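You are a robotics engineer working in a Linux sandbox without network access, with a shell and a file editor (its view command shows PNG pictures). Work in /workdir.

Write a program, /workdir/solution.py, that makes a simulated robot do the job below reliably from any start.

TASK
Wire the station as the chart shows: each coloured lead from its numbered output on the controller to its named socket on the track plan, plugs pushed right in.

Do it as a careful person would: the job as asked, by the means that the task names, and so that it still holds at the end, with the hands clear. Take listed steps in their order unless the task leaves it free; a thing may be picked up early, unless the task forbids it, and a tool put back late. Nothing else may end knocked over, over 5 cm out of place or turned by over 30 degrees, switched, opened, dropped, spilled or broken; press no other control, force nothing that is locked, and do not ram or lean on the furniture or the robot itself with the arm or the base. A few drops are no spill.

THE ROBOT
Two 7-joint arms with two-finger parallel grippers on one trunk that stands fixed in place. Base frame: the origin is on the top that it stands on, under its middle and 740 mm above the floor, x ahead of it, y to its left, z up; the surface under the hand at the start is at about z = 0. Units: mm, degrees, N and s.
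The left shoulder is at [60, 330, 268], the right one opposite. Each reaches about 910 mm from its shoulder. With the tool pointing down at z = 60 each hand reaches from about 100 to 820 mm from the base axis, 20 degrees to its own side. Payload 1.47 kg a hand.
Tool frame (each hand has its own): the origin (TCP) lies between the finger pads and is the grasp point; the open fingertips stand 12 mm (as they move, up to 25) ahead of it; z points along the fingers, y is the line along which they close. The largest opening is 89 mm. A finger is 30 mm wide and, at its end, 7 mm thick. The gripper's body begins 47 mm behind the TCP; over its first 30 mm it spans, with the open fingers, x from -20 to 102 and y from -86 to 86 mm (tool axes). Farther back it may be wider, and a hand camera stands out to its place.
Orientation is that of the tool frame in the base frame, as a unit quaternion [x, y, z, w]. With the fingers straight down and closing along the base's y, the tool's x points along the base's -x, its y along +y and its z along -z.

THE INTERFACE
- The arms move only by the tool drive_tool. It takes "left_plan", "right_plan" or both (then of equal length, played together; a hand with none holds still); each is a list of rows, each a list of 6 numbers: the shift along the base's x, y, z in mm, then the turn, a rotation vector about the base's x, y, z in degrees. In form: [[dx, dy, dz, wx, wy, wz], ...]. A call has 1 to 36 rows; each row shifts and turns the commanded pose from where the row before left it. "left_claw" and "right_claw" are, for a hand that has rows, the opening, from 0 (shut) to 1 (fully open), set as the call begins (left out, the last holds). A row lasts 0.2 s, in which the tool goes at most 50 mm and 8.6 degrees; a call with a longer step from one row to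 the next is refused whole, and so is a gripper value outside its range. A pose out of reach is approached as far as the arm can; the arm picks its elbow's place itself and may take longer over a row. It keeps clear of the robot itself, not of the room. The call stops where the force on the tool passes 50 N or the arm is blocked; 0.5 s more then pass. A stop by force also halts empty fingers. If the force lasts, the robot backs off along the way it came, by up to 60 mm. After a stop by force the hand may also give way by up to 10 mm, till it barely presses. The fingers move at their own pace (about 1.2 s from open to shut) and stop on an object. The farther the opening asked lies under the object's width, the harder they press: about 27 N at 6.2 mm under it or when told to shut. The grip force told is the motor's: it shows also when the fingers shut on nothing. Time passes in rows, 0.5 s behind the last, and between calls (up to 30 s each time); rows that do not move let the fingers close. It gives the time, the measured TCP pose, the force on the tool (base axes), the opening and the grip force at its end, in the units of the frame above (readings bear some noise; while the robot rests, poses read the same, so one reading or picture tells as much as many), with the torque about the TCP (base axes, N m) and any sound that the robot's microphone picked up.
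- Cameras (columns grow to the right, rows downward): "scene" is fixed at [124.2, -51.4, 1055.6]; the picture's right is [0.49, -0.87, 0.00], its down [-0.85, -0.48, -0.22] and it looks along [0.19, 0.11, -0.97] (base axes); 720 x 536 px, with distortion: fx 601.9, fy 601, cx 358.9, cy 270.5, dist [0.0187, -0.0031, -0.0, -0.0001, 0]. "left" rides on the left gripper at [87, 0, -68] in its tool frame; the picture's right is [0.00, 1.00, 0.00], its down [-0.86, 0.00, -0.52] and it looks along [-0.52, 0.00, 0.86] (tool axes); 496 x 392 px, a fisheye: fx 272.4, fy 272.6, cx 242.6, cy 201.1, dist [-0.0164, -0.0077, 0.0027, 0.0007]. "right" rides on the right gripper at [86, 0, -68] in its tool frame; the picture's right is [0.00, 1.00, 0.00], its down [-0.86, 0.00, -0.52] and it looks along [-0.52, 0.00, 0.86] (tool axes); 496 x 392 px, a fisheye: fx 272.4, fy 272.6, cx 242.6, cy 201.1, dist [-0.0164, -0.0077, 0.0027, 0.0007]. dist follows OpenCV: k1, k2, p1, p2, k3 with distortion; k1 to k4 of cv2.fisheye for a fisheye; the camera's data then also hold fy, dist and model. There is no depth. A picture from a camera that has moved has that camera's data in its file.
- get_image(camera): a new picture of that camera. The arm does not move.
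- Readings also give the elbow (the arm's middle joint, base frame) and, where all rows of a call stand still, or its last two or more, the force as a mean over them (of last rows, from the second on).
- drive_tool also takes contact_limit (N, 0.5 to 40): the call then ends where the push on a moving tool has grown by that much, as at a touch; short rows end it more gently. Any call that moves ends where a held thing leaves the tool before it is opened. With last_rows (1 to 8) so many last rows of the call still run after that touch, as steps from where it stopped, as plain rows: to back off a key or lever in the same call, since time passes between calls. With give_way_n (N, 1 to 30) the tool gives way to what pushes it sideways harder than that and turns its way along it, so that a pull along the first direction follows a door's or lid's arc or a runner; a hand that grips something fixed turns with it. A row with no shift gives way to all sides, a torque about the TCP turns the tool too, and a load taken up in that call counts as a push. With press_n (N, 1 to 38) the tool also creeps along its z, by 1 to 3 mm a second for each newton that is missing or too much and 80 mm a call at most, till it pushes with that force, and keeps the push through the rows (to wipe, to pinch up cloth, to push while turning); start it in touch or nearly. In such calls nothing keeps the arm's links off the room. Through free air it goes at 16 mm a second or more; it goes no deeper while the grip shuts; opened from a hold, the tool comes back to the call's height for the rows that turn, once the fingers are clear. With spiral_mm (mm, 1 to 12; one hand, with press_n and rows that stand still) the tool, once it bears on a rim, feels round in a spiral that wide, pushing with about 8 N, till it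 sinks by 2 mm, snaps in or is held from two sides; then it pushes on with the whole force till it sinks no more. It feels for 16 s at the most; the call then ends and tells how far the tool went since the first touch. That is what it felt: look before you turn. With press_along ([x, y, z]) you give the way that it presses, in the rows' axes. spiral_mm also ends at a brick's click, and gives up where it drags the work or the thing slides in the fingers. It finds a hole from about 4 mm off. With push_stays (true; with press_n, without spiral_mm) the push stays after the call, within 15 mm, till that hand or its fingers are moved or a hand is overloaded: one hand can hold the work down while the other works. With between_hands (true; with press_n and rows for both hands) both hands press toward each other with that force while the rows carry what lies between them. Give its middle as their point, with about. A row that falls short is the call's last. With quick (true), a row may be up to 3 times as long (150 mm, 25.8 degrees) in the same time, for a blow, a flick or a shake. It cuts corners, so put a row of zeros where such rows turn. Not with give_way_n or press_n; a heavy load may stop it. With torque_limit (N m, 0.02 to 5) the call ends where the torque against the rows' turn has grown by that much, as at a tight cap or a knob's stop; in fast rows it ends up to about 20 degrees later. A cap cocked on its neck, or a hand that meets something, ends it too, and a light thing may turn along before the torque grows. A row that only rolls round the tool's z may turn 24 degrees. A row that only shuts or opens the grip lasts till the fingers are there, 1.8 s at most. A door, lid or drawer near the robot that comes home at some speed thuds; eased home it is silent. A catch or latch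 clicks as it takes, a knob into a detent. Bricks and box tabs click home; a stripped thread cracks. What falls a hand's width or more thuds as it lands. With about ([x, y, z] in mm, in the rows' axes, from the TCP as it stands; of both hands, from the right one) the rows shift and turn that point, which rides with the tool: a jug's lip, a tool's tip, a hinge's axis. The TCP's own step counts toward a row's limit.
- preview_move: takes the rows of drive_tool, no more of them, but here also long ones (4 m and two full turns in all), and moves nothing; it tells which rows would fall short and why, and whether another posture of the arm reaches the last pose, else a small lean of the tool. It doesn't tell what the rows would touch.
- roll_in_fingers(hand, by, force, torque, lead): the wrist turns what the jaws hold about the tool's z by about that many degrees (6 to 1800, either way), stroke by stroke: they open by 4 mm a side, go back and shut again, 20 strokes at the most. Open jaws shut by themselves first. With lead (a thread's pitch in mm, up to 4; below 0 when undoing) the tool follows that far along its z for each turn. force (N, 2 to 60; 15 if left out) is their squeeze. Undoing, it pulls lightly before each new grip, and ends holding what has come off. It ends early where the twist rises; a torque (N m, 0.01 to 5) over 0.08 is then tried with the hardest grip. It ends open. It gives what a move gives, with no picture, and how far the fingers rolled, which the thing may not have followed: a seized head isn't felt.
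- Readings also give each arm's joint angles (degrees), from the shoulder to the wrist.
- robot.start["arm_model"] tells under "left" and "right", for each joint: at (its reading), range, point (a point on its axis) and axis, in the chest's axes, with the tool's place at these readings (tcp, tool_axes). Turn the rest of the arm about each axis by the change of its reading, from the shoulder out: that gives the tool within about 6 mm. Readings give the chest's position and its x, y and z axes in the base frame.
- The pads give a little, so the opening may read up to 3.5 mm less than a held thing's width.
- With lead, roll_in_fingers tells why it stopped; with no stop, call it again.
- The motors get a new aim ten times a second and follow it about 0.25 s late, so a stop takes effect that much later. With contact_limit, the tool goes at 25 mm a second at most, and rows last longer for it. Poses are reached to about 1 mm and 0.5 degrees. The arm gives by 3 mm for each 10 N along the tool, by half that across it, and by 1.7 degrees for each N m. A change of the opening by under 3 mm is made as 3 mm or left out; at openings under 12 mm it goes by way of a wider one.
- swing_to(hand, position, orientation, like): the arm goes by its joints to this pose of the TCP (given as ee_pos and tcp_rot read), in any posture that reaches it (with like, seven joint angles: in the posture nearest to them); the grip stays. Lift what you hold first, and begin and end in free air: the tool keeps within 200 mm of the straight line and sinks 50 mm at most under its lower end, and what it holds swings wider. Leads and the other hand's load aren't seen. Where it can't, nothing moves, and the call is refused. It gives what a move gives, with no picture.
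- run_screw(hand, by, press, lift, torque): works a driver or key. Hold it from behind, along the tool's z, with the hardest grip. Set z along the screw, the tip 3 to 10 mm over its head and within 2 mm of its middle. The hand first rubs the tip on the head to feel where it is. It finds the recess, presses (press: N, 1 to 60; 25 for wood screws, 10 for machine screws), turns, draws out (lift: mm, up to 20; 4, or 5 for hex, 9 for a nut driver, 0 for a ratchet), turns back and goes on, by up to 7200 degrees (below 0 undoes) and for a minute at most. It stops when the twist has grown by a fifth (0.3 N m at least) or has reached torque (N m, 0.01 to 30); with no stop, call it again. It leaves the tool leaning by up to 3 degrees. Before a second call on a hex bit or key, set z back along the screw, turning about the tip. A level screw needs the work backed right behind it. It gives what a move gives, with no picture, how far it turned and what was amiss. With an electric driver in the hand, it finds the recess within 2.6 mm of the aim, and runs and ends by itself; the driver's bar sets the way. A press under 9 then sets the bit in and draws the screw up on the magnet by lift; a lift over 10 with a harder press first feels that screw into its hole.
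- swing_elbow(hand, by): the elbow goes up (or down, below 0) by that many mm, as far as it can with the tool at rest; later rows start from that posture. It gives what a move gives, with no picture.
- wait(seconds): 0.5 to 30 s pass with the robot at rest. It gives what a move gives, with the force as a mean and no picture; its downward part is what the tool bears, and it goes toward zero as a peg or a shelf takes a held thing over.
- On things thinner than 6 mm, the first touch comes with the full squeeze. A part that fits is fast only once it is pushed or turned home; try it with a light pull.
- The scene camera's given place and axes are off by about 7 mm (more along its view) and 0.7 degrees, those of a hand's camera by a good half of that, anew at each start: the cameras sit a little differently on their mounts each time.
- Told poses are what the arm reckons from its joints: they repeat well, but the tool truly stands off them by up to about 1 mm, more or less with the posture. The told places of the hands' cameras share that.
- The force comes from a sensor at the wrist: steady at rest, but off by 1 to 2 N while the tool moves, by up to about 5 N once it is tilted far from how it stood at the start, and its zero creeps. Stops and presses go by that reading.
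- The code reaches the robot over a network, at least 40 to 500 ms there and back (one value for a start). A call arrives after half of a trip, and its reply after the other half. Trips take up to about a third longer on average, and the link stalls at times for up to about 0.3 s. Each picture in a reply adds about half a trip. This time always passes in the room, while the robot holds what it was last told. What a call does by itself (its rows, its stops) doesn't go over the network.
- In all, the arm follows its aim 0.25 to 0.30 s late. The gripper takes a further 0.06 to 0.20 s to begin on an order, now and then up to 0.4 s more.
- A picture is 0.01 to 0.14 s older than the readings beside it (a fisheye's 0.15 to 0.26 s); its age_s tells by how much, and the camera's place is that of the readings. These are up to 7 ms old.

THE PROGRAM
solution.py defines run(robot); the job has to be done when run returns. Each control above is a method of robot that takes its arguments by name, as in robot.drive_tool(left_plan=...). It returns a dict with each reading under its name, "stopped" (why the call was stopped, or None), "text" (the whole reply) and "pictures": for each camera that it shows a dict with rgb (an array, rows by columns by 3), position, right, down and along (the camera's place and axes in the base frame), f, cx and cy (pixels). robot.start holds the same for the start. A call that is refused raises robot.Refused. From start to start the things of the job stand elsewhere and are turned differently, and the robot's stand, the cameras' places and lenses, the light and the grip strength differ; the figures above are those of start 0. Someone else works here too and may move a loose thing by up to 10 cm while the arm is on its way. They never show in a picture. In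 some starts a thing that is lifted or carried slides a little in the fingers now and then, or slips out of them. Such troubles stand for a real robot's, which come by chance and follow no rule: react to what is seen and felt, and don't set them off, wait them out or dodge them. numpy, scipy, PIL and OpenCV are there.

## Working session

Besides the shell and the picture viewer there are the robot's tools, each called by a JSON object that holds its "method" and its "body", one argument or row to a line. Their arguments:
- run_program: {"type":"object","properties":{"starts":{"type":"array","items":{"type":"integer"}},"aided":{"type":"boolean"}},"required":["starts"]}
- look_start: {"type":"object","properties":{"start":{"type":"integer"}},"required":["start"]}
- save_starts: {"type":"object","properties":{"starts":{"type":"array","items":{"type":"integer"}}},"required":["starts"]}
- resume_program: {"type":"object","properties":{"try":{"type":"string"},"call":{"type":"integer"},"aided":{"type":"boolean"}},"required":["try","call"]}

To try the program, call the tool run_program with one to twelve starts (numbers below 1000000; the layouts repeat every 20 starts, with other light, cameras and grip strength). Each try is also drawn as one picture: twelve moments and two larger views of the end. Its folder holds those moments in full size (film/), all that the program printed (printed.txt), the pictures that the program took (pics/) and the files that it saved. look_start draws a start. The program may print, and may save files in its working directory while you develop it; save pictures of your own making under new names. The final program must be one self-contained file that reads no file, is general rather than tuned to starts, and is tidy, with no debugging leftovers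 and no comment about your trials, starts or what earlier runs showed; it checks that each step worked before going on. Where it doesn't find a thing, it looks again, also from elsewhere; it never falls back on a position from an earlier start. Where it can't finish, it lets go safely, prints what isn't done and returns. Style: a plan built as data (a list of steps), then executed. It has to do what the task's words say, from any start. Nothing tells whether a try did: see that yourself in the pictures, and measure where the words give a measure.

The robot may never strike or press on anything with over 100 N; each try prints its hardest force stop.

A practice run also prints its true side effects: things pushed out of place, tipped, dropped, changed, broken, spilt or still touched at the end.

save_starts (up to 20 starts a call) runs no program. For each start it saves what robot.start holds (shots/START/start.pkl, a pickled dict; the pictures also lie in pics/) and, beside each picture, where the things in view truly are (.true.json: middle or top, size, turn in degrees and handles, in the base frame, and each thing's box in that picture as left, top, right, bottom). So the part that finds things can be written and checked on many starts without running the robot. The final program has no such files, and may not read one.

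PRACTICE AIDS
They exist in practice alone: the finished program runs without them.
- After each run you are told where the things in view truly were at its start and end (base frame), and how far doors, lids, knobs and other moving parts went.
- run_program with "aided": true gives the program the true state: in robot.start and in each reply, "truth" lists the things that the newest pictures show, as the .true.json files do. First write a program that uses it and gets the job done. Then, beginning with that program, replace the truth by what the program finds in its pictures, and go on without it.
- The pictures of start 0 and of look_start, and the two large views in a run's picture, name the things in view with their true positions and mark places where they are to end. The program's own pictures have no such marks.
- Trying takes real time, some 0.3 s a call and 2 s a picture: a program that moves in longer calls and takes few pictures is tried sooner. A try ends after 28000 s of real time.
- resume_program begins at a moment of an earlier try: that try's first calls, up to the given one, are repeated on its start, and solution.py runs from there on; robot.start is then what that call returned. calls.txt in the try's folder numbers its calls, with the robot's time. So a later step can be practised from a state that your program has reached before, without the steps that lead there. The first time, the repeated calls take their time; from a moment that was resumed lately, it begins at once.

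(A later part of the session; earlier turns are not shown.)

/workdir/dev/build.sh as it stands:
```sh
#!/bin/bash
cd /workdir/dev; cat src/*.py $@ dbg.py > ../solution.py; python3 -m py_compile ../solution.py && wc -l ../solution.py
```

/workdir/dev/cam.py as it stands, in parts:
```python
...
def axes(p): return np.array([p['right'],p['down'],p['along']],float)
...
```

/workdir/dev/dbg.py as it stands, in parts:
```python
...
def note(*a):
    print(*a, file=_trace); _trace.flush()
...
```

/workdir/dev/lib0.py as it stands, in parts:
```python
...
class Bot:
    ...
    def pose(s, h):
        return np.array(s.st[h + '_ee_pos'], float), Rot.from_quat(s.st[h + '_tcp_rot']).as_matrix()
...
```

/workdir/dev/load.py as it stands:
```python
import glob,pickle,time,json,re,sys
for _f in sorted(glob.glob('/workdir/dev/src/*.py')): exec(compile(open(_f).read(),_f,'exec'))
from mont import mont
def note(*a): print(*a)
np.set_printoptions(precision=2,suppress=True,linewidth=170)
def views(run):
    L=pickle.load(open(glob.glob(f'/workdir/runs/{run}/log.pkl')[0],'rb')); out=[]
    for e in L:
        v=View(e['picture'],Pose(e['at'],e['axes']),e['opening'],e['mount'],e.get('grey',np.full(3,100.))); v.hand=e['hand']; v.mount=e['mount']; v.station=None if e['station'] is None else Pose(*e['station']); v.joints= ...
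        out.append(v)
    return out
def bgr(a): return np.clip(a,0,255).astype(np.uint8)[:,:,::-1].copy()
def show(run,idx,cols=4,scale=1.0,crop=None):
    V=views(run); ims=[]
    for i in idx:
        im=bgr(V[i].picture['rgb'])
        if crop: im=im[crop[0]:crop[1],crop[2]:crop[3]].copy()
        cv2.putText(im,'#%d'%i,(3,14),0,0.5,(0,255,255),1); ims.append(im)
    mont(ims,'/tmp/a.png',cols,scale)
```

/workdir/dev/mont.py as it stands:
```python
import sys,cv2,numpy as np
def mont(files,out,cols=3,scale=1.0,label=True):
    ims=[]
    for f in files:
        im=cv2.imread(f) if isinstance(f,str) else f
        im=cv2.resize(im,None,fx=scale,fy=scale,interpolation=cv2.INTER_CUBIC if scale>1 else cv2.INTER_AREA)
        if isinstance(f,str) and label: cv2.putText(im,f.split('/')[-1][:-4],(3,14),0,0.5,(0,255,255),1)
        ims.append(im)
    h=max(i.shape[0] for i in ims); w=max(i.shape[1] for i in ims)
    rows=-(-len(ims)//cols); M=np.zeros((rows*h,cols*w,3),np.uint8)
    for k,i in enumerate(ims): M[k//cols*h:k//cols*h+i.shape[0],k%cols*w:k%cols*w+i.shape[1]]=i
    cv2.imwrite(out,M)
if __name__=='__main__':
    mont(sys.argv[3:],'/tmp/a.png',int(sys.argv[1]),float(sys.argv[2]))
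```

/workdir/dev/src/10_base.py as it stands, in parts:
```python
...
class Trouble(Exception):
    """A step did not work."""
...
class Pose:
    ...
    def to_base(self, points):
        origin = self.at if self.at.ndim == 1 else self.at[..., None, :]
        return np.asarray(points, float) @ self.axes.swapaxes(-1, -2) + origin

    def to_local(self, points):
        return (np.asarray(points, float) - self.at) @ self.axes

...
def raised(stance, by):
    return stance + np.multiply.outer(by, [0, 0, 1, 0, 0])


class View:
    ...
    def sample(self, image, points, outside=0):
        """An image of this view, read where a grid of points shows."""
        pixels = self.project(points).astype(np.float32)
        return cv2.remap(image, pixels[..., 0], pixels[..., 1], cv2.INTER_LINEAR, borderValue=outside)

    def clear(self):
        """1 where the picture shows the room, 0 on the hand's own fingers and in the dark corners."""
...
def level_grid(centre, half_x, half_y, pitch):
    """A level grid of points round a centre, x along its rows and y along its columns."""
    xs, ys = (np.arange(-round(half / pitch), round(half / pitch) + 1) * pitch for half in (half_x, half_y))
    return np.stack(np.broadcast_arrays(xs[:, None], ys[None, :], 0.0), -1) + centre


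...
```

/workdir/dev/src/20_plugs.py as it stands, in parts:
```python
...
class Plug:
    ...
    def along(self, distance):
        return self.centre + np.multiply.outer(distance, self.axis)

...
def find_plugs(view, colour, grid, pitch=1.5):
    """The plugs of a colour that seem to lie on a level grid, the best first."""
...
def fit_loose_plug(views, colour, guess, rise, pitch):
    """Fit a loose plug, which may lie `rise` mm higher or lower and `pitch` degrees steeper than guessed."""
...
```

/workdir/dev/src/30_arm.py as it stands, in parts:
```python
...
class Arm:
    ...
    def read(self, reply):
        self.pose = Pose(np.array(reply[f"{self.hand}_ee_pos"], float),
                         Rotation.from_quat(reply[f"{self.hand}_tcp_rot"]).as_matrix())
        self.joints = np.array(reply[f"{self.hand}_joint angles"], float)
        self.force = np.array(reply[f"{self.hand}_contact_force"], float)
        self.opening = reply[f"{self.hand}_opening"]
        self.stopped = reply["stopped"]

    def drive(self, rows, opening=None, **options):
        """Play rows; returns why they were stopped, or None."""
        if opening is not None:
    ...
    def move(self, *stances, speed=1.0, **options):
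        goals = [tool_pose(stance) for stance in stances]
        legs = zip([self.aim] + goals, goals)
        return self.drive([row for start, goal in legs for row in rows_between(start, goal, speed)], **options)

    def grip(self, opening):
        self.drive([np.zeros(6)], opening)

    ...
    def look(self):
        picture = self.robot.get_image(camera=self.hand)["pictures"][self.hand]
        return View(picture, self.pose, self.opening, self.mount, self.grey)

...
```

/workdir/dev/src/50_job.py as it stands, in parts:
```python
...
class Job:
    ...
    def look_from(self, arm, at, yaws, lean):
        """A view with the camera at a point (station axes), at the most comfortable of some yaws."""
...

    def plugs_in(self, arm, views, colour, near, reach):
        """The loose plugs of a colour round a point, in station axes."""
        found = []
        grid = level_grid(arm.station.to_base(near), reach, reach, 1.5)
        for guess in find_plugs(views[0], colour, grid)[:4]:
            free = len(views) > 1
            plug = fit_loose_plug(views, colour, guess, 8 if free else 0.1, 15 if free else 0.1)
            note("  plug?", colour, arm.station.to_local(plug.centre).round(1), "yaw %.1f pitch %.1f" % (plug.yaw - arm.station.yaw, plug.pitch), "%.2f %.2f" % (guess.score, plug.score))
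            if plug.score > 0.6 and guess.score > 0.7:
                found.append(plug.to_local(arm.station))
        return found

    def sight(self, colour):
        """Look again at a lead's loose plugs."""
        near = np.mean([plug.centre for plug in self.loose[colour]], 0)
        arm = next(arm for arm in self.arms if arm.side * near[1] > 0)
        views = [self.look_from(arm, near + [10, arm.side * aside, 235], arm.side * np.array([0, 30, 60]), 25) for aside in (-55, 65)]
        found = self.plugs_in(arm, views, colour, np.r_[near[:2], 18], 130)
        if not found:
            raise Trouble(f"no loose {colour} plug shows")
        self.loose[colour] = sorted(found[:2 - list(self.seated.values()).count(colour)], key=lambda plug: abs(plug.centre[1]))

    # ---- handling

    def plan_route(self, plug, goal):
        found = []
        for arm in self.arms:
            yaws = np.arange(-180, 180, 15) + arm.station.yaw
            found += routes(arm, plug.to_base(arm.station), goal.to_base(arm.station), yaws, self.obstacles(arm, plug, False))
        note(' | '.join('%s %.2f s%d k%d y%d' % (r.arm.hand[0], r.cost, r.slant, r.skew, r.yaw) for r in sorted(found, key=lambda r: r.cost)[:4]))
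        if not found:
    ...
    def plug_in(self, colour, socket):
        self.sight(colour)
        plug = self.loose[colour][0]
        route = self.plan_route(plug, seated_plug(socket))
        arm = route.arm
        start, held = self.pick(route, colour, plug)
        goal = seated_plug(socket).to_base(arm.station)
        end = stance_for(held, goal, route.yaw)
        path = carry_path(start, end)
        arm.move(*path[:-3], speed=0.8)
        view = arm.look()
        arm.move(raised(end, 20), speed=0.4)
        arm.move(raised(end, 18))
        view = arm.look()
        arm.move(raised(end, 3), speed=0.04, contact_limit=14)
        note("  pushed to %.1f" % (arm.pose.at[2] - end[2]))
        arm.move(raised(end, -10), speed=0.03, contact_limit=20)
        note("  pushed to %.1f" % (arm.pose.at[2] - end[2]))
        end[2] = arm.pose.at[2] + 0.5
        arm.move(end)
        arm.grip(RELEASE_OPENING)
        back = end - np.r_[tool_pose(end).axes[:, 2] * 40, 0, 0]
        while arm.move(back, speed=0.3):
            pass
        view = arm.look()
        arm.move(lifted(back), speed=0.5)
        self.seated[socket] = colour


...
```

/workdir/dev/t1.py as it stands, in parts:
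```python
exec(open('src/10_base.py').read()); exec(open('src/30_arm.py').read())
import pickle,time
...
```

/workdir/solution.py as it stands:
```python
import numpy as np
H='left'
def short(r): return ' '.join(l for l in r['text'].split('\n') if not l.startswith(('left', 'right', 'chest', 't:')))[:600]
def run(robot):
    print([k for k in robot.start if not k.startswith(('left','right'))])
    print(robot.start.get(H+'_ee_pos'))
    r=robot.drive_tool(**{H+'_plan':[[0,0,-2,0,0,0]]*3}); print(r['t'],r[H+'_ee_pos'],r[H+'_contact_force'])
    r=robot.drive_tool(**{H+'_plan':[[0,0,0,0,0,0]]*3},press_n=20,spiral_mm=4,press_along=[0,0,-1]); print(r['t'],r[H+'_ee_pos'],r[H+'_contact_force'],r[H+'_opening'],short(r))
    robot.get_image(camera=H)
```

```bash
cd /workdir/dev
cat > ed.py <<'E'
def sub(f,a,b,n=1):
    f='/workdir/dev/'+f; s=open(f).read(); assert a in s,(f,a); assert n!=1 or s.count(a)==1,('many',f,a); open(f,'w').write(s.replace(a,b))
def between(f,a,b,new):
    f='/workdir/dev/'+f; s=open(f).read(); i=s.index(a); j=s.index(b,i) if b else len(s); open(f,'w').write(s[:i]+new+s[j:])
E
python3 - <<'E'
from ed import *
sub('src/30_arm.py','''        self.stopped = reply["stopped"]
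''','''        self.stopped = reply["stopped"]
        self.snapped = "snap" in reply["text"].partition("heard:")[2].split("\\n")[0]
''')
sub('src/30_arm.py','''    def grip(self''','''    def settle(self, stance):
        """Take up what the tool still lacks of a stance."""
        lack = stance[:3] - self.pose.at
        if np.linalg.norm(lack) > 0.6:
            self.drive([np.r_[np.clip(lack, -3, 3), 0, 0, 0], np.zeros(6)])

    def grip(self''')
between('src/50_job.py','    def plugs_in','    # ---- handling','''    def plugs_in(self, arm, views, colour, near, reach):
        """The loose plugs of a colour round a point, in station axes."""
        found = []
        grid = level_grid(arm.station.to_base(near), reach, reach, 1.5)
        guesses = sorted((guess for view in views for guess in find_plugs(view, colour, grid)), key=lambda guess: -guess.score)
        for guess in guesses[:6]:
            if guess.score < 0.7 or any(np.linalg.norm(arm.station.to_local(guess.centre) - other.centre) < 10 for other in found):
                continue
            showing = [view for view in views if view.sample(view.clear(), guess.along([[-15, 0, 15]])).min() > 0.9] or views
            plug = fit_loose_plug(showing, colour, guess, 0.1, 0.1)
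            free = fit_loose_plug(showing, colour, guess, 8, 15)
            note("  plug?", colour, len(showing), arm.station.to_local(plug.centre).round(1), "yaw %.1f" % (plug.yaw - arm.station.yaw), "%.2f %.2f" % (guess.score, plug.score), "free z %.1f pitch %.1f %.2f" % (free.centre[2], free.pitch, free.score))
            if len(showing) > 1 and free.score > plug.score + 0.05:
                plug = free
            if plug.score > 0.6:
                found.append(plug.to_local(arm.station))
        return found

    def sight(self, colour):
        """Look again at a lead's loose plugs."""
        near = np.mean([plug.centre for plug in self.loose[colour]], 0)
        arm = next(arm for arm in self.arms if arm.side * near[1] > 0)
        views = [self.look_from(arm, near + [25, arm.side * aside, 225], arm.side * np.array([0, 30, 60]), 15) for aside in (-55, 65)]
        found = self.plugs_in(arm, views, colour, np.r_[near[:2], 18], 130)
        if not found:
            raise Trouble(f"no loose {colour} plug shows")
        self.loose[colour] = sorted(found[:2 - list(self.seated.values()).count(colour)], key=lambda plug: abs(plug.centre[1]))

''')
between('src/50_job.py','        arm.move(raised(end, 20), speed=0.4)','        end[2] = arm.pose.at[2] + 0.5','''        arm.move(raised(end, 22), speed=0.4)
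        arm.move(raised(end, 14), speed=0.06)
        arm.settle(raised(end, 14))
        view = arm.look()
        arm.drive([np.zeros(6)], press_n=20, spiral_mm=4, press_along=[0, 0, -1])
        note("  pushed to %.1f" % (arm.pose.at[2] - end[2]), arm.snapped)
        end[:2] = arm.pose.at[:2]
''')
E
./build.sh
```

```text
933 ../solution.py
```

{"method": "run_program", "body": {
  "starts": [0]
}}

```text
start 0: the program ran to its end; ended at 370 s after 227 calls; force stops 0; side effects: none; picture: runs/008_start0/film.png
truly, at the start (base frame, mm): red lead middle [347.0, -247.0, 14.0]; red plug middle [237.0, -226.0, 18.0], turned 88.0 degrees; red plug middle [236.0, -259.0, 18.0], turned 88.0 degrees; blue lead middle [366.0, 230.0, 14.0]; blue plug middle [257.0, 250.0, 18.0], turned 88.0 degrees; blue plug middle [255.0, 217.0, 18.0], turned 88.0 degrees; yellow lead middle [341.0, -388.0, 14.0]; yellow plug middle [232.0, -366.0, 18.0], turned 88.0 degrees; yellow plug middle [231.0, -399.0, 18.0], turned 88.0 degrees; green lead middle [363.0, 162.0, 14.0]; green plug middle [254.0, 183.0, 18.0], turned 88.0 degrees; green plug middle [253.0, 150.0, 18.0], turned 88.0 degrees; white lead middle [369.0, 296.0, 14.0]; white plug middle [259.0, 317.0, 18.0], turned 88.0 degrees; white plug middle [258.0, 284.0, 18.0], turned 88.0 degrees; purple lead middle [344.0, -318.0, 14.0]
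truly, at the end (base frame, mm): red lead middle [357.0, -106.0, 62.0]; red plug middle [362.0, -44.0, 57.0], turned 72.0 degrees; red plug middle [312.0, -3.0, 24.0], turned 48.0 degrees; blue lead middle [364.0, 35.0, 75.0]; blue plug middle [404.0, -39.0, 52.0], turned 27.0 degrees; blue plug middle [256.0, 88.0, 61.0], turned 87.0 degrees; yellow lead middle [341.0, -388.0, 14.0]; yellow plug middle [232.0, -366.0, 18.0], turned 88.0 degrees; yellow plug middle [231.0, -399.0, 18.0], turned 88.0 degrees; green lead middle [322.0, 2.0, 68.0]; green plug middle [249.0, -80.0, 62.0], turned -33.0 degrees; green plug middle [367.0, 42.0, 52.0], turned 42.0 degrees; white lead middle [369.0, 296.0, 14.0]; white plug middle [259.0, 317.0, 18.0], turned 88.0 degrees; white plug middle [258.0, 284.0, 18.0], turned 88.0 degrees; purple lead middle [344.0, -318.0, 14.0]
EXC Trouble('no loose white plug shows')
cpu 19 t 370 calls 224
```

```bash
cd /workdir; cat > dev/tr.sh <<'E'
#!/bin/bash
# brief trace
cut -c1-${2:-170} /workdir/runs/$1/trace.txt | grep -v " swing .*off [0-9]\.[0-9] $" | grep -v -E "^   \.[0-9]+ t[0-9]+ . n=[0-9]+  at.*\] $" | grep -v "contact_limit': 3}" | sed -e 's/\(left\|right\) joints allow a turn about the tool.s z of: \[[^]]*\]//' 
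E
chmod +x dev/tr.sh; dev/tr.sh 008_start0 | sed -n '/== red MAIN/,$p' | grep -v "press_n'" | head -120; cd dev; python3 mont.py 3 1.0 ../runs/008_start0/pics/*scene.png
```

```text
== red MAIN
   .42 r look #10
   .45 r look #11
  plug? red 2 [  -4.9 -188.4   18. ] yaw -0.3 1.00 0.86 free z 18.4 pitch 1.1 0.86
  plug? red 2 [  -4.9 -221.5   18. ] yaw 0.1 0.99 0.86 free z 18.2 pitch 0.8 0.86
r 0.28 s35 k0 y-17 | r 0.33 s42 k0 y-77 | l 0.36 s35 k0 y-2 | l 0.45 s42 k0 y72
   .49 r look #12
  close look [-0.  -0.8  0. ] 0.3 0.84
  touch 1.0
   .56 r look #13
   .59 r look #14
      text:  the right tool went since the first touch: [-4.3, -1.1, -4.7]
  pushed to 2.2 False
   .64 r look #15
== red output 3
   .69 r look #16
   .72 r look #17
  plug? red 2 [  -6.6 -206.7   18. ] yaw 46.7 0.98 0.85 free z 18.8 pitch 4.1 0.85
l 0.57 s42 k0 y42 | r 0.65 s42 k0 y27 | r 2.25 s35 k-30 y27 | l 2.26 s35 k-30 y27
   .78 l look #18
  close look [-1.9 -0.2  0. ] 0.1 0.85
  touch -0.2
   .85 l look #19
   .89 l look #20
      text:  the left tool went since the first touch: [-4.5, -3.4, -5.1] stopped in row 1 (left hand): it 
  pushed to 1.4 False
   .94 l look #21
== green WEST
   .99 l look #22
   .102 l look #23
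  plug? green 2 [ -5.2 221.5  18. ] yaw -0.0 1.00 0.85 free z 17.4 pitch -0.7 0.86
  plug? green 2 [ -5.2 188.4  18. ] yaw 0.4 1.00 0.85 free z 17.3 pitch -0.6 0.86
r 0.22 s42 k0 y-47 | l 0.23 s42 k0 y-47 | r 0.34 s35 k0 y-2 | l 0.34 s35 k0 y-2
   .108 r look #24
  close look [-2.  -0.4  0. ] -0.3 0.87
  touch -1.1
   .115 r look #25
   .119 r look #26
      text:  the right tool went since the first touch: [-1.1, 1.8, -8.3] heard: snap stopped in row 1 (ri
  pushed to -1.3 True
   .124 r look #27
== green output 5
   .130 l look #28
   .133 l look #29
  plug? green 2 [  5.4 220.8  18. ] yaw -28.9 0.99 0.86 free z 18.1 pitch -1.8 0.86
r 0.09 s35 k0 y-32 | r 0.09 s42 k0 y-32 | r 0.13 s30 k0 y-32 | l 0.15 s42 k0 y-32
   .138 r look #30
  close look [-1.9 -0.3  0. ] -0.2 0.87
  touch -1.0
   .145 r look #31
   .148 r look #32
      text:  the right tool went since the first touch: [-1.1, 1.6, -7.7] heard: snap stopped in row 1 (ri
  pushed to -2.4 True
   .153 r look #33
== blue output 1
   .159 l look #34
   .162 l look #35
  plug? blue 2 [ -5.1 288.6  18. ] yaw 0.2 1.00 0.85 free z 18.8 pitch -0.4 0.85
  plug? blue 2 [ -5.  255.7  18. ] yaw 0.2 1.00 0.85 free z 18.5 pitch -0.5 0.85
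r 0.10 s42 k0 y-2 | r 0.12 s35 k0 y-2 | l 0.18 s42 k0 y27 | l 0.18 s35 k0 y27
   .167 r look #36
  close look [-1.8 -0.6  0. ] 0.0 0.86
  touch -1.1
   .174 r look #37
   .178 r look #38
      text:  the right tool went since the first touch: [-1.7, 0.3, -9.8] heard: snap stopped in row 1 (ri
  pushed to -1.9 True
   .183 r look #39
== blue LOOP
   .190 l look #40
   .193 l look #41
  plug? blue 2 [-12.6 280.3  18. ] yaw -44.4 0.98 0.85 free z 17.2 pitch 0.3 0.85
r 0.12 s30 k0 y-62 | r 0.12 s35 k0 y-62 | r 0.14 s42 k0 y-62 | r 0.16 s25 k0 y-62
   .198 r look #42
  close look [-2.8 -0.6  0. ] -0.9 0.87
  touch -1.0
   .205 r look #43
   .209 r look #44
      text:  the right tool went since the first touch: [-0.1, 2.3, -7.8] heard: snap stopped in row 1 (ri
  pushed to -1.7 True
   .214 r look #45
== white output 4
   .221 l look #46
   .224 l look #47
  plug? white 2 [ -3.9 162.5  18. ] yaw -172.5 0.77 0.00 free z -49.5 pitch 7.1 0.00
Traceback (most recent call last):
  File "solution.py", line 929, in run
    try: _run(robot)
         ~~~~^^^^^^^
  File "solution.py", line 894, in run
    job.plug_in(colour, socket)
    ~~~~~~~~~~~^^^^^^^^^^^^^^^^
  File "solution.py", line 859, in plug_in
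    self.sight(colour)
    ~~~~~~~~~~^^^^^^^^
  File "solution.py", line 821, in sight
    raise Trouble(f"no loose {colour} plug shows")
<run_path>.Trouble: no loose white plug shows
```

View /tmp/a.png

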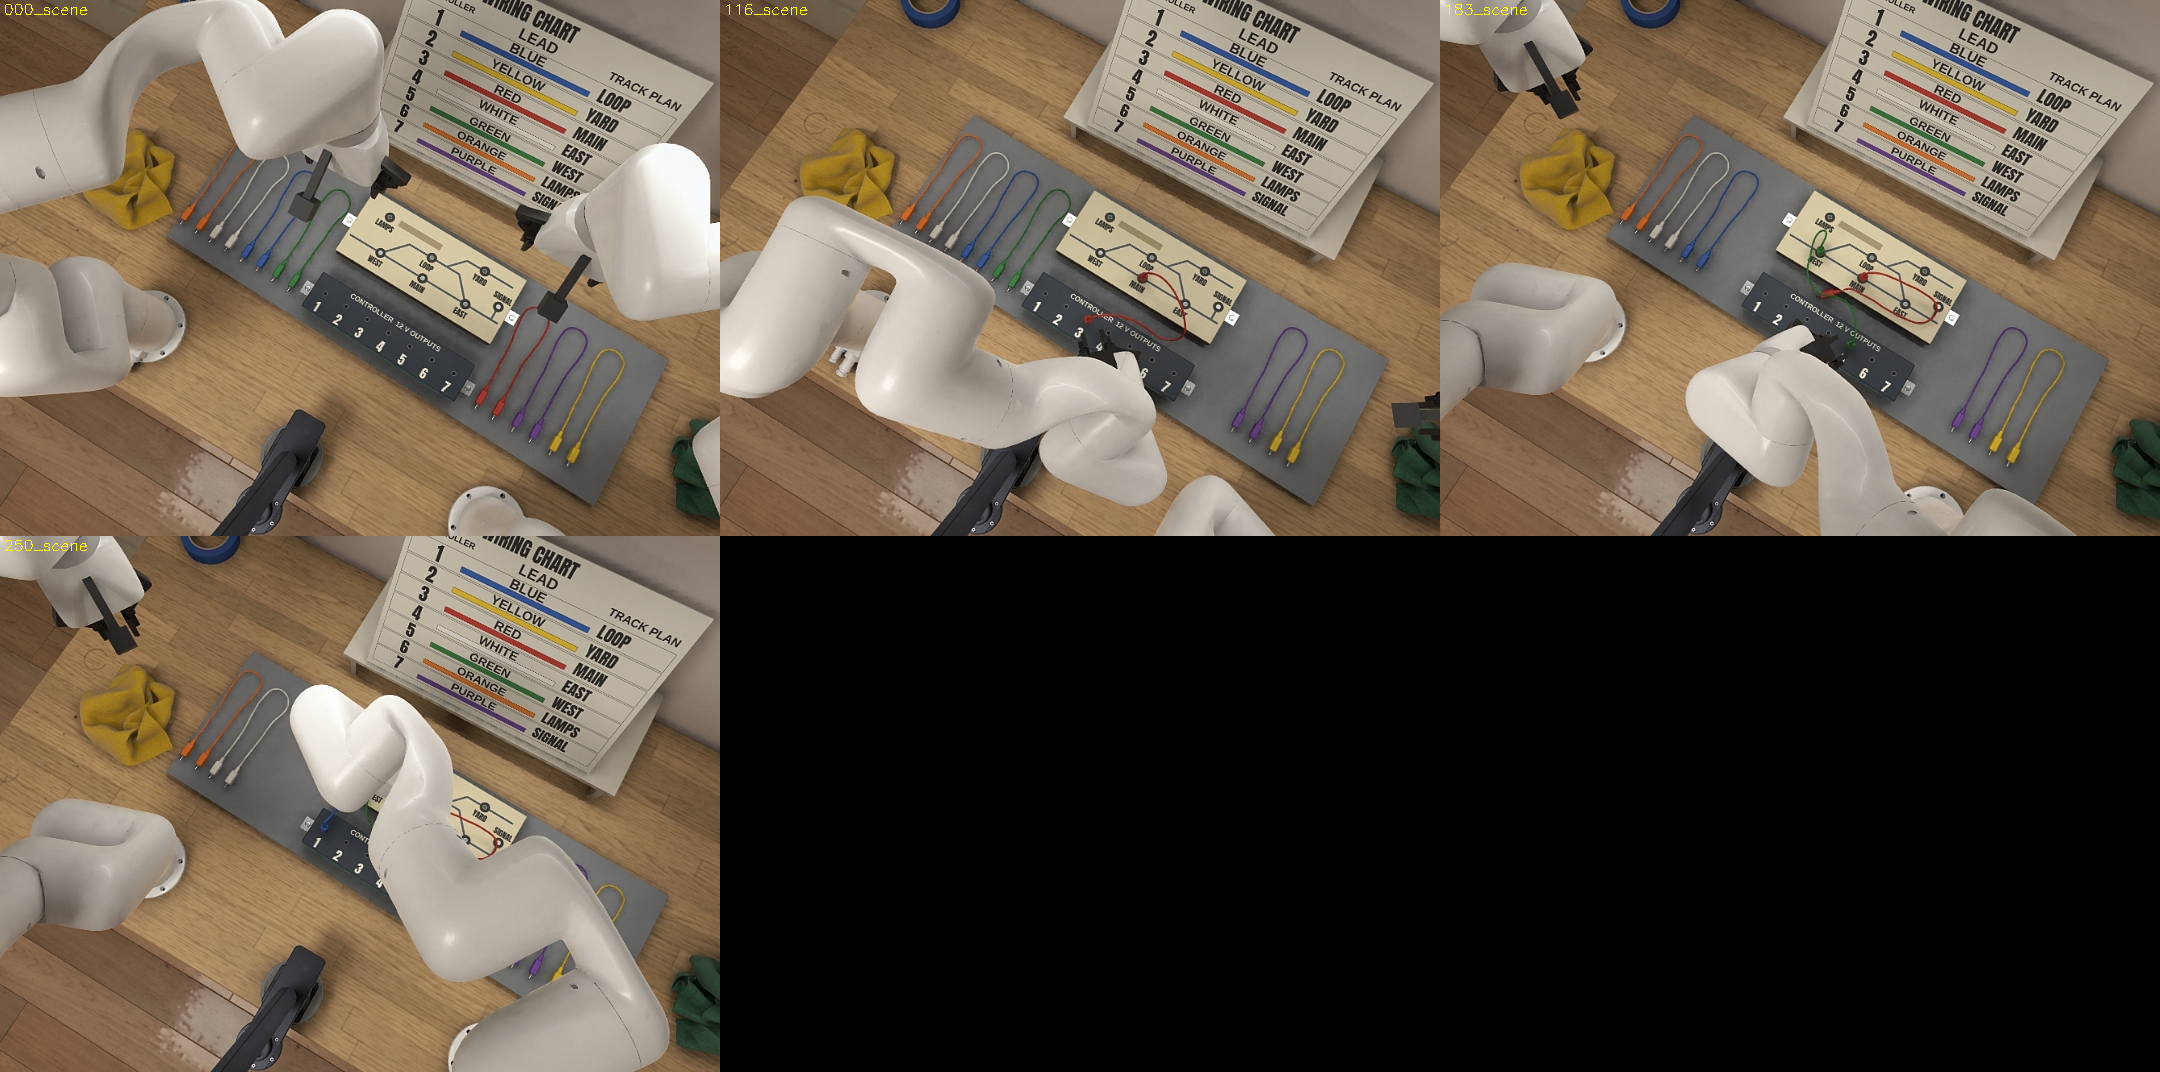

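```bash
cd /workdir; grep -E "^   \.(5[1-9]|6[0-4]|8[1-9]|9[0-3]|11[0-9]|12[0-2]) " -A1 runs/008_start0/trace.txt | cut -c1-420 | grep -v "^--" | sed -e 's/stopped in row.*force on the tool changed.*//' | grep -v look; cd dev; python3 - <<'E'
from load import *
show('008_start0',[14,15,20,21,26,27,32,33],4,2.0,(130,330,140,350))
E
```

```text
   .51 t72 r n=2  at 255.6 -225.9 51.3 err -0.1 0.4 -0.4/0.2 F -1.6 -1.2 1.0 op 21.6 J [120, -60, -108, 134, -28, 88, -128] 
   .52 t74 r n=8 {'contact_limit': 3} at 255.6 -226.2 40.7 err -0.1 0.1 6.0/0.2 F -1.6 -1.5 1.6 op 21.6 J [120, -61, -109, 134, -30, 87, -128] 
  touch 1.0
   .53 t75 r n=1  at 255.5 -226.0 41.5 err -0.2 0.3 -0.2/0.5 F -1.4 -1.6 0.8 op 21.6 J [121, -61, -109, 133, -30, 87, -128] 
   .54 t77 r n=1  at 255.6 -226.0 41.5 err -0.1 0.3 -0.2/0.5 F -1.5 -1.4 0.7 op 12.0 J [121, -61, -109, 133, -30, 87, -128] 
   .55 t82 r n=20  at 343.0 -35.3 155.2 err -0.0 0.0 0.2/0.5 F 0.1 -0.1 -0.6 op 12.0 J [104, -11, -42, 143, -56, 54, -62] 
   .57 t84 r n=4  at 342.8 -35.9 91.8 err -0.2 -0.6 0.2/0.5 F 0.2 0.2 -0.4 op 12.0 J [102, 2, -43, 145, -57, 40, -56] 
   .58 t85 r n=3  at 342.7 -35.8 83.7 err -0.3 -0.5 0.1/0.5 F 0.4 0.0 -0.1 op 12.0 J [102, 3, -43, 145, -57, 39, -56] 
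   .60 t103 r n=1 {'press_n': 20, 'spiral_mm': 4} at 337.9 -36.5 71.8 err -5.1 -1.2 -11.8/2.9 F 2.7 -3.8 10.3 op 12.0 J [98, 4, -40, 147, -62, 36, -53] 
      text: right joints allow a turn about the tool's z of: [300.0, -120.0] the right tool went since the first touch: [-4.3, -1.1, -4.7]
   .61 t104 r n=1  at 338.6 -35.6 72.3 err 0.7 0.9 0.0/0.6 F 5.8 -0.3 6.5 op 12.0 J [98, 5, -39, 146, -59, 36, -53] 
   .62 t106 r n=1  at 338.6 -35.5 72.2 err 0.7 1.0 -0.1/0.5 F 0.0 0.2 -0.3 op 23.2 J [98, 5, -39, 146, -59, 36, -53] 
   .63 t107 r n=3  at 312.8 -30.1 101.4 err -3.2 -0.6 -3.7/0.7 F 0.7 0.5 -0.5 op 23.2 J [100, -3, -36, 147, -56, 45, -55] 
   .65 t109 r n=3  at 313.2 -30.4 151.8 err -2.8 -0.9 -3.3/0.8 F 0.0 0.4 -0.4 op 23.2 J [99, -12, -33, 145, -53, 54, -60] 
   .81 t132 l n=8 {'contact_limit': 3} at 247.8 -232.2 40.8 err 0.4 0.2 4.8/0.4 F -0.1 0.6 1.0 op 21.6 J [60, 38, -1, 105, 70, 52, -131] 
  touch -0.2
   .82 t134 l n=1  at 246.7 -232.7 41.5 err -0.7 -0.3 -0.3/0.5 F 0.0 0.2 -0.3 op 21.6 J [60, 37, -1, 106, 70, 51, -130] 
   .83 t135 l n=1  at 246.6 -232.7 41.5 err -0.8 -0.3 -0.3/0.5 F 0.0 0.2 -0.3 op 12.0 J [60, 37, -1, 106, 70, 51, -130] 
   .84 t140 l n=20  at 235.8 -12.7 155.5 err -0.0 -0.6 0.5/0.3 F -0.2 0.1 0.1 op 12.0 J [87, 7, -5, 125, -34, 77, -39] 
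   .86 t142 l n=3  at 235.3 -12.9 101.3 err -0.5 -0.8 0.1/0.2 F 0.0 0.1 -0.2 op 12.0 J [91, 13, -10, 127, -34, 69, -35] 
   .87 t143 l n=3  at 236.1 -12.9 93.1 err 0.3 -0.8 -0.1/0.2 F 0.0 0.0 -0.1 op 12.0 J [91, 14, -10, 128, -34, 68, -35] 
   .88 t144 l n=2  at 235.3 -12.1 92.9 err -0.2 -0.7 -0.4/0.2 F 0.1 -0.1 -0.1 op 12.0 J [91, 14, -10, 128, -34, 68, -35] 
   .90 t157 l n=1 {'press_n': 20, 'spiral_mm': 4} at 230.3 -16.4 80.6 err -5.2 -5.0 -12.7/9.2 F 0.0 0.0 1.5 op 12.0 J [93, 22, -8, 122, -37, 75, -29] stopped in row 1 (left hand): it sank and bears again, or is held from two sides; the comm
      text: left joints allow a turn about the tool's z of: [150.0, -220.0] the left tool went since the first touch: [-4.5, -3.4, -5.1] stopped in row 1 (left hand): it sank and bears again, or is held from two sides; the commanded pose is now the measured one
   .91 t158 l n=2  at 234.3 -13.7 84.4 err 4.0 2.7 3.3/1.0 F 5.4 5.7 11.2 op 12.0 J [89, 16, -8, 127, -35, 68, -33] 
   .92 t160 l n=1  at 234.3 -13.7 84.3 err 4.0 2.7 3.2/1.0 F 0.1 0.0 0.0 op 22.8 J [89, 16, -8, 127, -35, 68, -33] 
   .93 t161 l n=3  at 213.0 -33.3 108.0 err 2.3 1.3 -2.8/0.1 F 0.2 0.2 -0.1 op 23.2 J [90, 15, -6, 123, -32, 73, -35] 
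   .110 t185 r n=2  at 270.3 150.7 53.5 err -0.1 0.1 0.6/0.4 F -1.3 -1.2 0.9 op 22.0 J [40, 47, 14, 86, 28, 80, -138] 
   .111 t187 r n=8 {'contact_limit': 3} at 270.7 151.5 39.8 err 0.3 0.9 3.9/0.3 F -1.0 -1.1 1.9 op 22.0 J [42, 48, 12, 86, 29, 79, -139] 
  touch -1.1
   .112 t189 r n=1  at 270.2 149.3 41.7 err -0.2 -1.3 0.9/0.4 F -0.9 0.3 3.2 op 22.0 J [42, 48, 12, 87, 29, 79, -139] 
   .113 t190 r n=1  at 270.1 149.1 40.3 err -0.3 -1.5 -0.5/0.4 F -0.9 -1.3 0.9 op 12.0 J [42, 48, 12, 87, 29, 79, -139] 
   .114 t198 r n=34  at 351.6 59.1 154.6 err -0.6 -0.8 -0.4/0.3 F 1.1 -0.3 -0.3 op 12.0 J [70, 22, 0, 106, -38, 78, -46] 
   .116 t200 r n=4  at 351.0 59.2 89.7 err -1.2 -0.7 -1.5/0.2 F 0.6 -0.5 0.3 op 12.0 J [69, 28, 0, 108, -39, 71, -41] 
   .117 t202 r n=3  at 351.9 59.8 82.1 err -0.3 -0.1 -1.1/0.2 F 0.8 -0.4 0.2 op 12.0 J [69, 29, 0, 108, -40, 71, -40] 
   .118 t203 r n=2  at 351.9 59.6 83.1 err -0.6 -0.4 -1.1/0.2 F 0.8 -0.2 0.2 op 12.0 J [69, 29, 0, 108, -40, 71, -40] 
   .120 t207 r n=1 {'press_n': 20, 'spiral_mm': 4} at 351.3 61.0 67.9 err -1.2 1.0 -16.3/4.8 F 1.1 -0.7 1.1 op 12.0 J [70, 34, 0, 104, -41, 74, -37] stopped in row 1 (right hand): it sank and bears again, or is held from two sides; the com
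      text: right joints allow a turn about the tool's z of: [240.0, -140.0] the right tool went since the first touch: [-1.1, 1.8, -8.3] heard: snap stopped in row 1 (right hand): it sank and bears again, or is held from two sides; the commanded pose is now the measured one
   .121 t208 r n=1  at 352.2 59.0 69.1 err 0.9 -2.0 0.7/0.4 F 1.3 -4.1 3.8 op 12.0 J [68, 30, 0, 108, -40, 70, -40] 
   .122 t210 r n=1  at 352.2 59.0 69.0 err 0.9 -2.0 0.6/0.5 F 0.7 -0.2 0.2 op 23.2 J [68, 30, 0, 108, -40, 70, -40] 
   .123 t212 r n=3  at 332.7 80.7 97.6 err -0.6 -0.1 -0.5/0.1 F 1.1 -0.3 0.0 op 23.2 J [70, 29, 2, 104, -38, 75, -41] 
```

View /tmp/a.png

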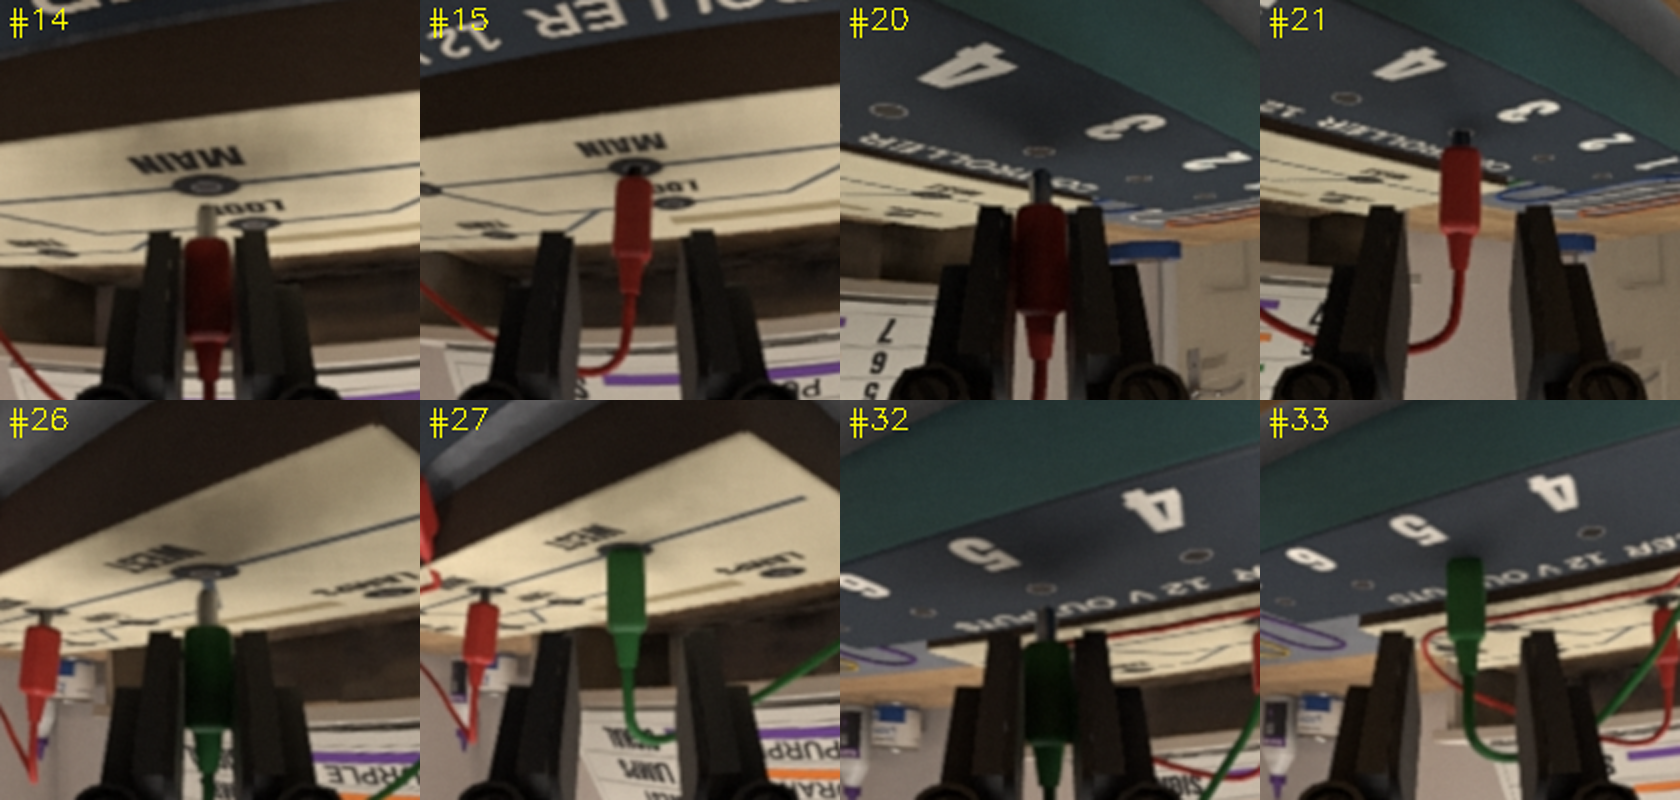

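```bash
cd /workdir; cat > solution.py <<'E'
import numpy as np
H='right'
def run(robot):
    p0=np.array(robot.start[H+'_ee_pos']); aim=np.array([343.,-35.3,83.6]); c=aim.copy()
    yaw=np.radians(-17.6); n=np.array([np.cos(yaw),np.sin(yaw),0]); l=np.array([-n[1],n[0],0])
    def go(rows,**k):
        return robot.drive_tool(**{H+'_plan':[list(map(float,r))+[0,0,0] for r in rows]},**k)
    for a,b in [(-3,0),(-2.25,0),(-1.5,0),(-.75,0),(0,0),(.75,0),(1.5,0),(2.25,0),(3,0),(0,-2.25),(0,-1.5),(0,-.75),(0,.75),(0,1.5),(0,2.25)]:
        g=c+a*n+b*l
        r=go([[0,0,g[2]-aim[2]],[g[0]-aim[0],g[1]-aim[1],0]]); h=np.array(r[H+'_ee_pos'])-c
        r=go([[0,0,-1.5]]*8,contact_limit=5); p=np.array(r[H+'_ee_pos']); d=p-c; F=np.array(r[H+'_contact_force'])
        print('%5.2f %5.2f hover %5.1f %5.1f | at %5.1f %5.1f z %.1f F %4.1f %4.1f %4.1f t %.0f'%(a,b,h@n,h@l,d@n,d@l,p[2],F@n,F@l,F[2],r['t']), 'snap' in r['text'])
        aim=np.r_[g[:2],p[2]]
        if 'snap' in r['text']: break
    print(r['stopped']); print([k for k in r if not k.startswith(('left','right'))])
E
sed -n '57,60p' runs/008_start0/calls.txt
```

```text
57 83.5 s drive_tool
58 84.8 s drive_tool
59 85.0 s get_image
60 102.9 s drive_tool
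```

{"method": "resume_program", "body": {
  "try": "008_start0",
  "call": 58
}}

```text
start 0: the program ran to its end; ended at 132 s after 30 calls; force stops 0; side effects: wi red lead a is still touched; picture: runs/009_start0/film.png
truly, at the start (base frame, mm): red lead middle [347.0, -247.0, 14.0]; red plug middle [237.0, -226.0, 18.0], turned 88.0 degrees; red plug middle [236.0, -259.0, 18.0], turned 88.0 degrees; blue lead middle [366.0, 230.0, 14.0]; blue plug middle [257.0, 250.0, 18.0], turned 88.0 degrees; blue plug middle [255.0, 217.0, 18.0], turned 88.0 degrees; yellow lead middle [341.0, -388.0, 14.0]; yellow plug middle [232.0, -366.0, 18.0], turned 88.0 degrees; yellow plug middle [231.0, -399.0, 18.0], turned 88.0 degrees; green lead middle [363.0, 162.0, 14.0]; green plug middle [254.0, 183.0, 18.0], turned 88.0 degrees; green plug middle [253.0, 150.0, 18.0], turned 88.0 degrees; white lead middle [369.0, 296.0, 14.0]; white plug middle [259.0, 317.0, 18.0], turned 88.0 degrees; white plug middle [258.0, 284.0, 18.0], turned 88.0 degrees; purple lead middle [344.0, -318.0, 14.0]
truly, at the end (base frame, mm): red lead middle [360.0, -149.0, 62.0]; red plug middle [365.0, -42.0, 60.0], turned 72.0 degrees; red plug middle [235.0, -244.0, 19.0], turned 134.0 degrees; blue lead middle [366.0, 230.0, 14.0]; blue plug middle [257.0, 250.0, 18.0], turned 88.0 degrees; blue plug middle [255.0, 217.0, 18.0], turned 88.0 degrees; yellow lead middle [341.0, -388.0, 14.0]; yellow plug middle [232.0, -366.0, 18.0], turned 88.0 degrees; yellow plug middle [231.0, -399.0, 18.0], turned 88.0 degrees; green lead middle [363.0, 162.0, 14.0]; green plug middle [254.0, 183.0, 18.0], turned 88.0 degrees; green plug middle [253.0, 150.0, 18.0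], turned 88.0 degrees; white lead middle [369.0, 296.0, 14.0]; white plug middle [259.0, 317.0, 18.0], turned 88.0 degrees; white plug middle [258.0, 284.0, 18.0], turned 88.0 degrees; purple lead middle [344.0, -318.0, 14.0]
-3.00  0.00 hover  -3.1  -0.7 | at  -2.7  -0.3 z 76.7 F  0.5 -0.0  1.2 t 88 False
-2.25  0.00 hover  -3.1  -0.5 | at  -2.9  -0.4 z 76.7 F  0.2 -0.2  1.3 t 92 False
-1.50  0.00 hover  -2.0  -0.9 | at  -2.1  -0.6 z 78.9 F -0.3  0.3 -0.3 t 95 False
-0.75  0.00 hover  -1.0  -1.1 | at  -1.4  -0.5 z 76.6 F  0.0 -0.1  1.3 t 98 False
 0.00  0.00 hover  -0.1  -1.0 | at  -0.8  -0.6 z 78.9 F -0.0  0.4  0.1 t 101 False
 0.75  0.00 hover   0.3  -0.7 | at   0.5  -0.6 z 79.1 F  0.2  0.3 -0.3 t 104 False
 1.50  0.00 hover   0.8  -1.0 | at   0.6  -0.5 z 78.9 F -1.0 -0.7  0.0 t 107 False
 2.25  0.00 hover   2.1  -1.1 | at   1.2  -0.6 z 77.7 F  0.1 -0.1  1.1 t 110 False
 3.00  0.00 hover   2.8  -0.8 | at   2.0  -0.5 z 78.6 F  0.1  0.0  0.3 t 113 False
 0.00 -2.25 hover  -1.0  -2.1 | at   0.1  -2.9 z 78.6 F  0.4  0.7  0.0 t 116 False
 0.00 -1.50 hover  -1.1  -2.0 | at  -0.2  -1.8 z 78.3 F  0.9  0.4  0.3 t 119 False
 0.00 -0.75 hover  -0.4  -1.8 | at   0.6  -0.8 z 78.5 F  2.4  1.2  3.2 t 123 False
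 0.00  0.75 hover  -0.2   0.0 | at   0.6  -0.5 z 77.6 F  0.9 -0.6  1.1 t 126 False
 0.00  1.50 hover  -0.5   0.5 | at  -0.2   0.2 z 77.5 F  0.2 -0.5  0.8 t 129 False
 0.00  2.25 hover  -0.4   1.6 | at   0.0   0.2 z 78.1 F  0.8 -0.5  0.6 t 132 False
stopped in row 6 (right hand): the force on the tool changed by as much as was asked; the commanded pose now lies on the row's line, as far along as the tool got
['stopped', 'text', 't', 'chest position', 'chest axes', 'stopped in row 6 (right hand)', 'pictures']
```

```bash
cd /workdir; cat > solution.py <<'E'
import numpy as np
from scipy.spatial.transform import Rotation as Rot
H='right'
def run(robot):
    c=np.array([343.,-35.3,83.6]); aim=c.copy(); R0=Rot.from_quat(robot.start[H+'_tcp_rot'])
    yaw=np.radians(-17.6); n=np.array([np.cos(yaw),np.sin(yaw),0]); l=np.array([-n[1],n[0],0])
    def go(rows,**k):
        return robot.drive_tool(**{H+'_plan':[list(map(float,r))+[0,0,0] for r in rows]},**k)
    def rep(tag,r):
        p=np.array(r[H+'_ee_pos']); d=p-c; F=np.array(r[H+'_contact_force'])
        print(tag,'at %5.1f %5.1f z %.1f F %4.1f %4.1f %4.1f rot %.1f op %.1f t %.1f'%(d@n,d@l,p[2],F@n,F@l,F[2],np.degrees((Rot.from_quat(r[H+'_tcp_rot'])*R0.inv()).magnitude()),r[H+'_opening'],r['t']), 'SNAP' if 'snap' in r['text'] else '', (r['stopped'] or '')[-60:] if 'force on the tool changed' not in (r['stopped'] or '') else 'limit')
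        return p
    for a,b,mode in [(3,0,'d'),(2,0,'d'),(1,0,'d'),(0,0,'p'),(-2,0,'p'),(-4,0,'p'),(-5,0,'d')]:
        g=c+a*n+b*l-[0,0,2]
        r=go([[0,0,g[2]-aim[2]],[g[0]-aim[0],g[1]-aim[1],0]]); rep('%s %s hover'%(a,mode),r)
        if mode=='d':
            pts=[0*n]+[1.2*(np.cos(t)*n+0.7*np.sin(t)*l) for t in np.arange(12)*np.pi/2]+[0*n]
            r=go(np.diff(pts,axis=0),press_n=16,press_along=[0,0,-1])
        else: r=go([[0,0,-1.5]]*14,contact_limit=22)
        p=rep('   push',r); aim=np.r_[g[:2],p[2]]
        if 'snap' in r['text']:
            r=go([[0,0,1]]*14,contact_limit=35); p=rep('   pull',r); aim[2]=p[2]
            if r['stopped']: break
    robot.get_image(camera=H)
E
```

```text
(no output)
```

{"method": "resume_program", "body": {
  "try": "008_start0",
  "call": 58
}}

```text
start 0: the program ran to its end; ended at 128 s after 18 calls; force stops 0; side effects: wi red lead a is still touched; picture: runs/010_start0/film.png
truly, at the start (base frame, mm): red lead middle [347.0, -247.0, 14.0]; red plug middle [237.0, -226.0, 18.0], turned 88.0 degrees; red plug middle [236.0, -259.0, 18.0], turned 88.0 degrees; blue lead middle [366.0, 230.0, 14.0]; blue plug middle [257.0, 250.0, 18.0], turned 88.0 degrees; blue plug middle [255.0, 217.0, 18.0], turned 88.0 degrees; yellow lead middle [341.0, -388.0, 14.0]; yellow plug middle [232.0, -366.0, 18.0], turned 88.0 degrees; yellow plug middle [231.0, -399.0, 18.0], turned 88.0 degrees; green lead middle [363.0, 162.0, 14.0]; green plug middle [254.0, 183.0, 18.0], turned 88.0 degrees; green plug middle [253.0, 150.0, 18.0], turned 88.0 degrees; white lead middle [369.0, 296.0, 14.0]; white plug middle [259.0, 317.0, 18.0], turned 88.0 degrees; white plug middle [258.0, 284.0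, 18.0], turned 88.0 degrees; purple lead middle [344.0, -318.0, 14.0]
truly, at the end (base frame, mm): red lead middle [356.0, -149.0, 64.0]; red plug middle [362.0, -42.0, 56.0], turned 71.0 degrees; blue lead middle [366.0, 230.0, 14.0]; blue plug middle [257.0, 250.0, 18.0], turned 88.0 degrees; blue plug middle [255.0, 217.0, 18.0], turned 88.0 degrees; yellow lead middle [341.0, -388.0, 14.0]; green lead middle [363.0, 162.0, 14.0]; green plug middle [254.0, 183.0, 18.0], turned 88.0 degrees; green plug middle [253.0, 150.0, 18.0], turned 88.0 degrees; white lead middle [369.0, 296.0, 14.0]; white plug middle [259.0, 317.0, 18.0], turned 88.0 degrees; white plug middle [258.0, 284.0, 18.0], turned 88.0 degrees; purple lead middle [344.0, -318.0, 14.0]; orange lead middle [371.0, 359.0, 14.0]; orange plug middle [262.0, 380.0, 18.0], turned 88.0 degrees; orange plug middle [261.0, 347.0, 18.0], turned 88.0 degrees
3 d hover at   2.8  -0.6 z 81.3 F  0.2  0.3 -0.2 rot 0.2 op 12.0 t 86.0  
   push at   3.3   0.5 z 78.4 F -1.6 -3.8 15.9 rot 0.7 op 12.4 t 89.3  
2 d hover at   3.4   0.1 z 78.4 F  1.7 -0.2  7.2 rot 0.6 op 12.4 t 90.5  
   push at   3.0   0.3 z 78.2 F  1.1 -3.0 15.9 rot 0.8 op 12.4 t 93.8  
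1 d hover at   2.6  -0.1 z 78.3 F  3.0  0.4  5.1 rot 0.7 op 12.0 t 95.0  
   push at   2.2  -0.0 z 78.1 F  2.4 -3.2 16.1 rot 1.1 op 12.0 t 98.4  
0 p hover at  -1.0  -0.1 z 76.9 F -0.9  0.8  2.9 rot 0.3 op 12.0 t 99.5  
   push at  -1.1  -0.4 z 69.1 F -0.6  0.5  1.2 rot 0.3 op 12.0 t 102.6 SNAP limit
   pull at  -0.1  -0.3 z 82.0 F  0.1  0.1 -0.7 rot 0.2 op 12.0 t 106.2  
-2 p hover at  -2.4  -1.2 z 82.0 F  0.1  0.3 -0.4 rot 0.2 op 12.0 t 107.3  
   push at  -1.8  -0.5 z 69.0 F  0.6 -0.5  1.5 rot 0.3 op 12.0 t 111.1 SNAP limit
   pull at  -1.8  -0.7 z 82.2 F  0.2  0.3 -0.6 rot 0.2 op 12.0 t 114.7  
-4 p hover at  -4.6  -0.9 z 81.9 F  0.4  0.2 -0.6 rot 0.2 op 12.0 t 115.8  
   push at  -3.3  -0.6 z 68.9 F  1.2 -0.4  1.2 rot 0.4 op 12.0 t 119.7 SNAP limit
   pull at  -4.4  -0.8 z 82.4 F  0.2  0.3 -0.5 rot 0.2 op 12.0 t 123.2  
-5 d hover at  -5.2  -1.2 z 82.3 F  0.5  0.4 -0.6 rot 0.3 op 12.0 t 124.4  
   push at  -4.5  -0.3 z 72.7 F -0.2 -4.3 16.4 rot 1.0 op 12.0 t 127.8
```

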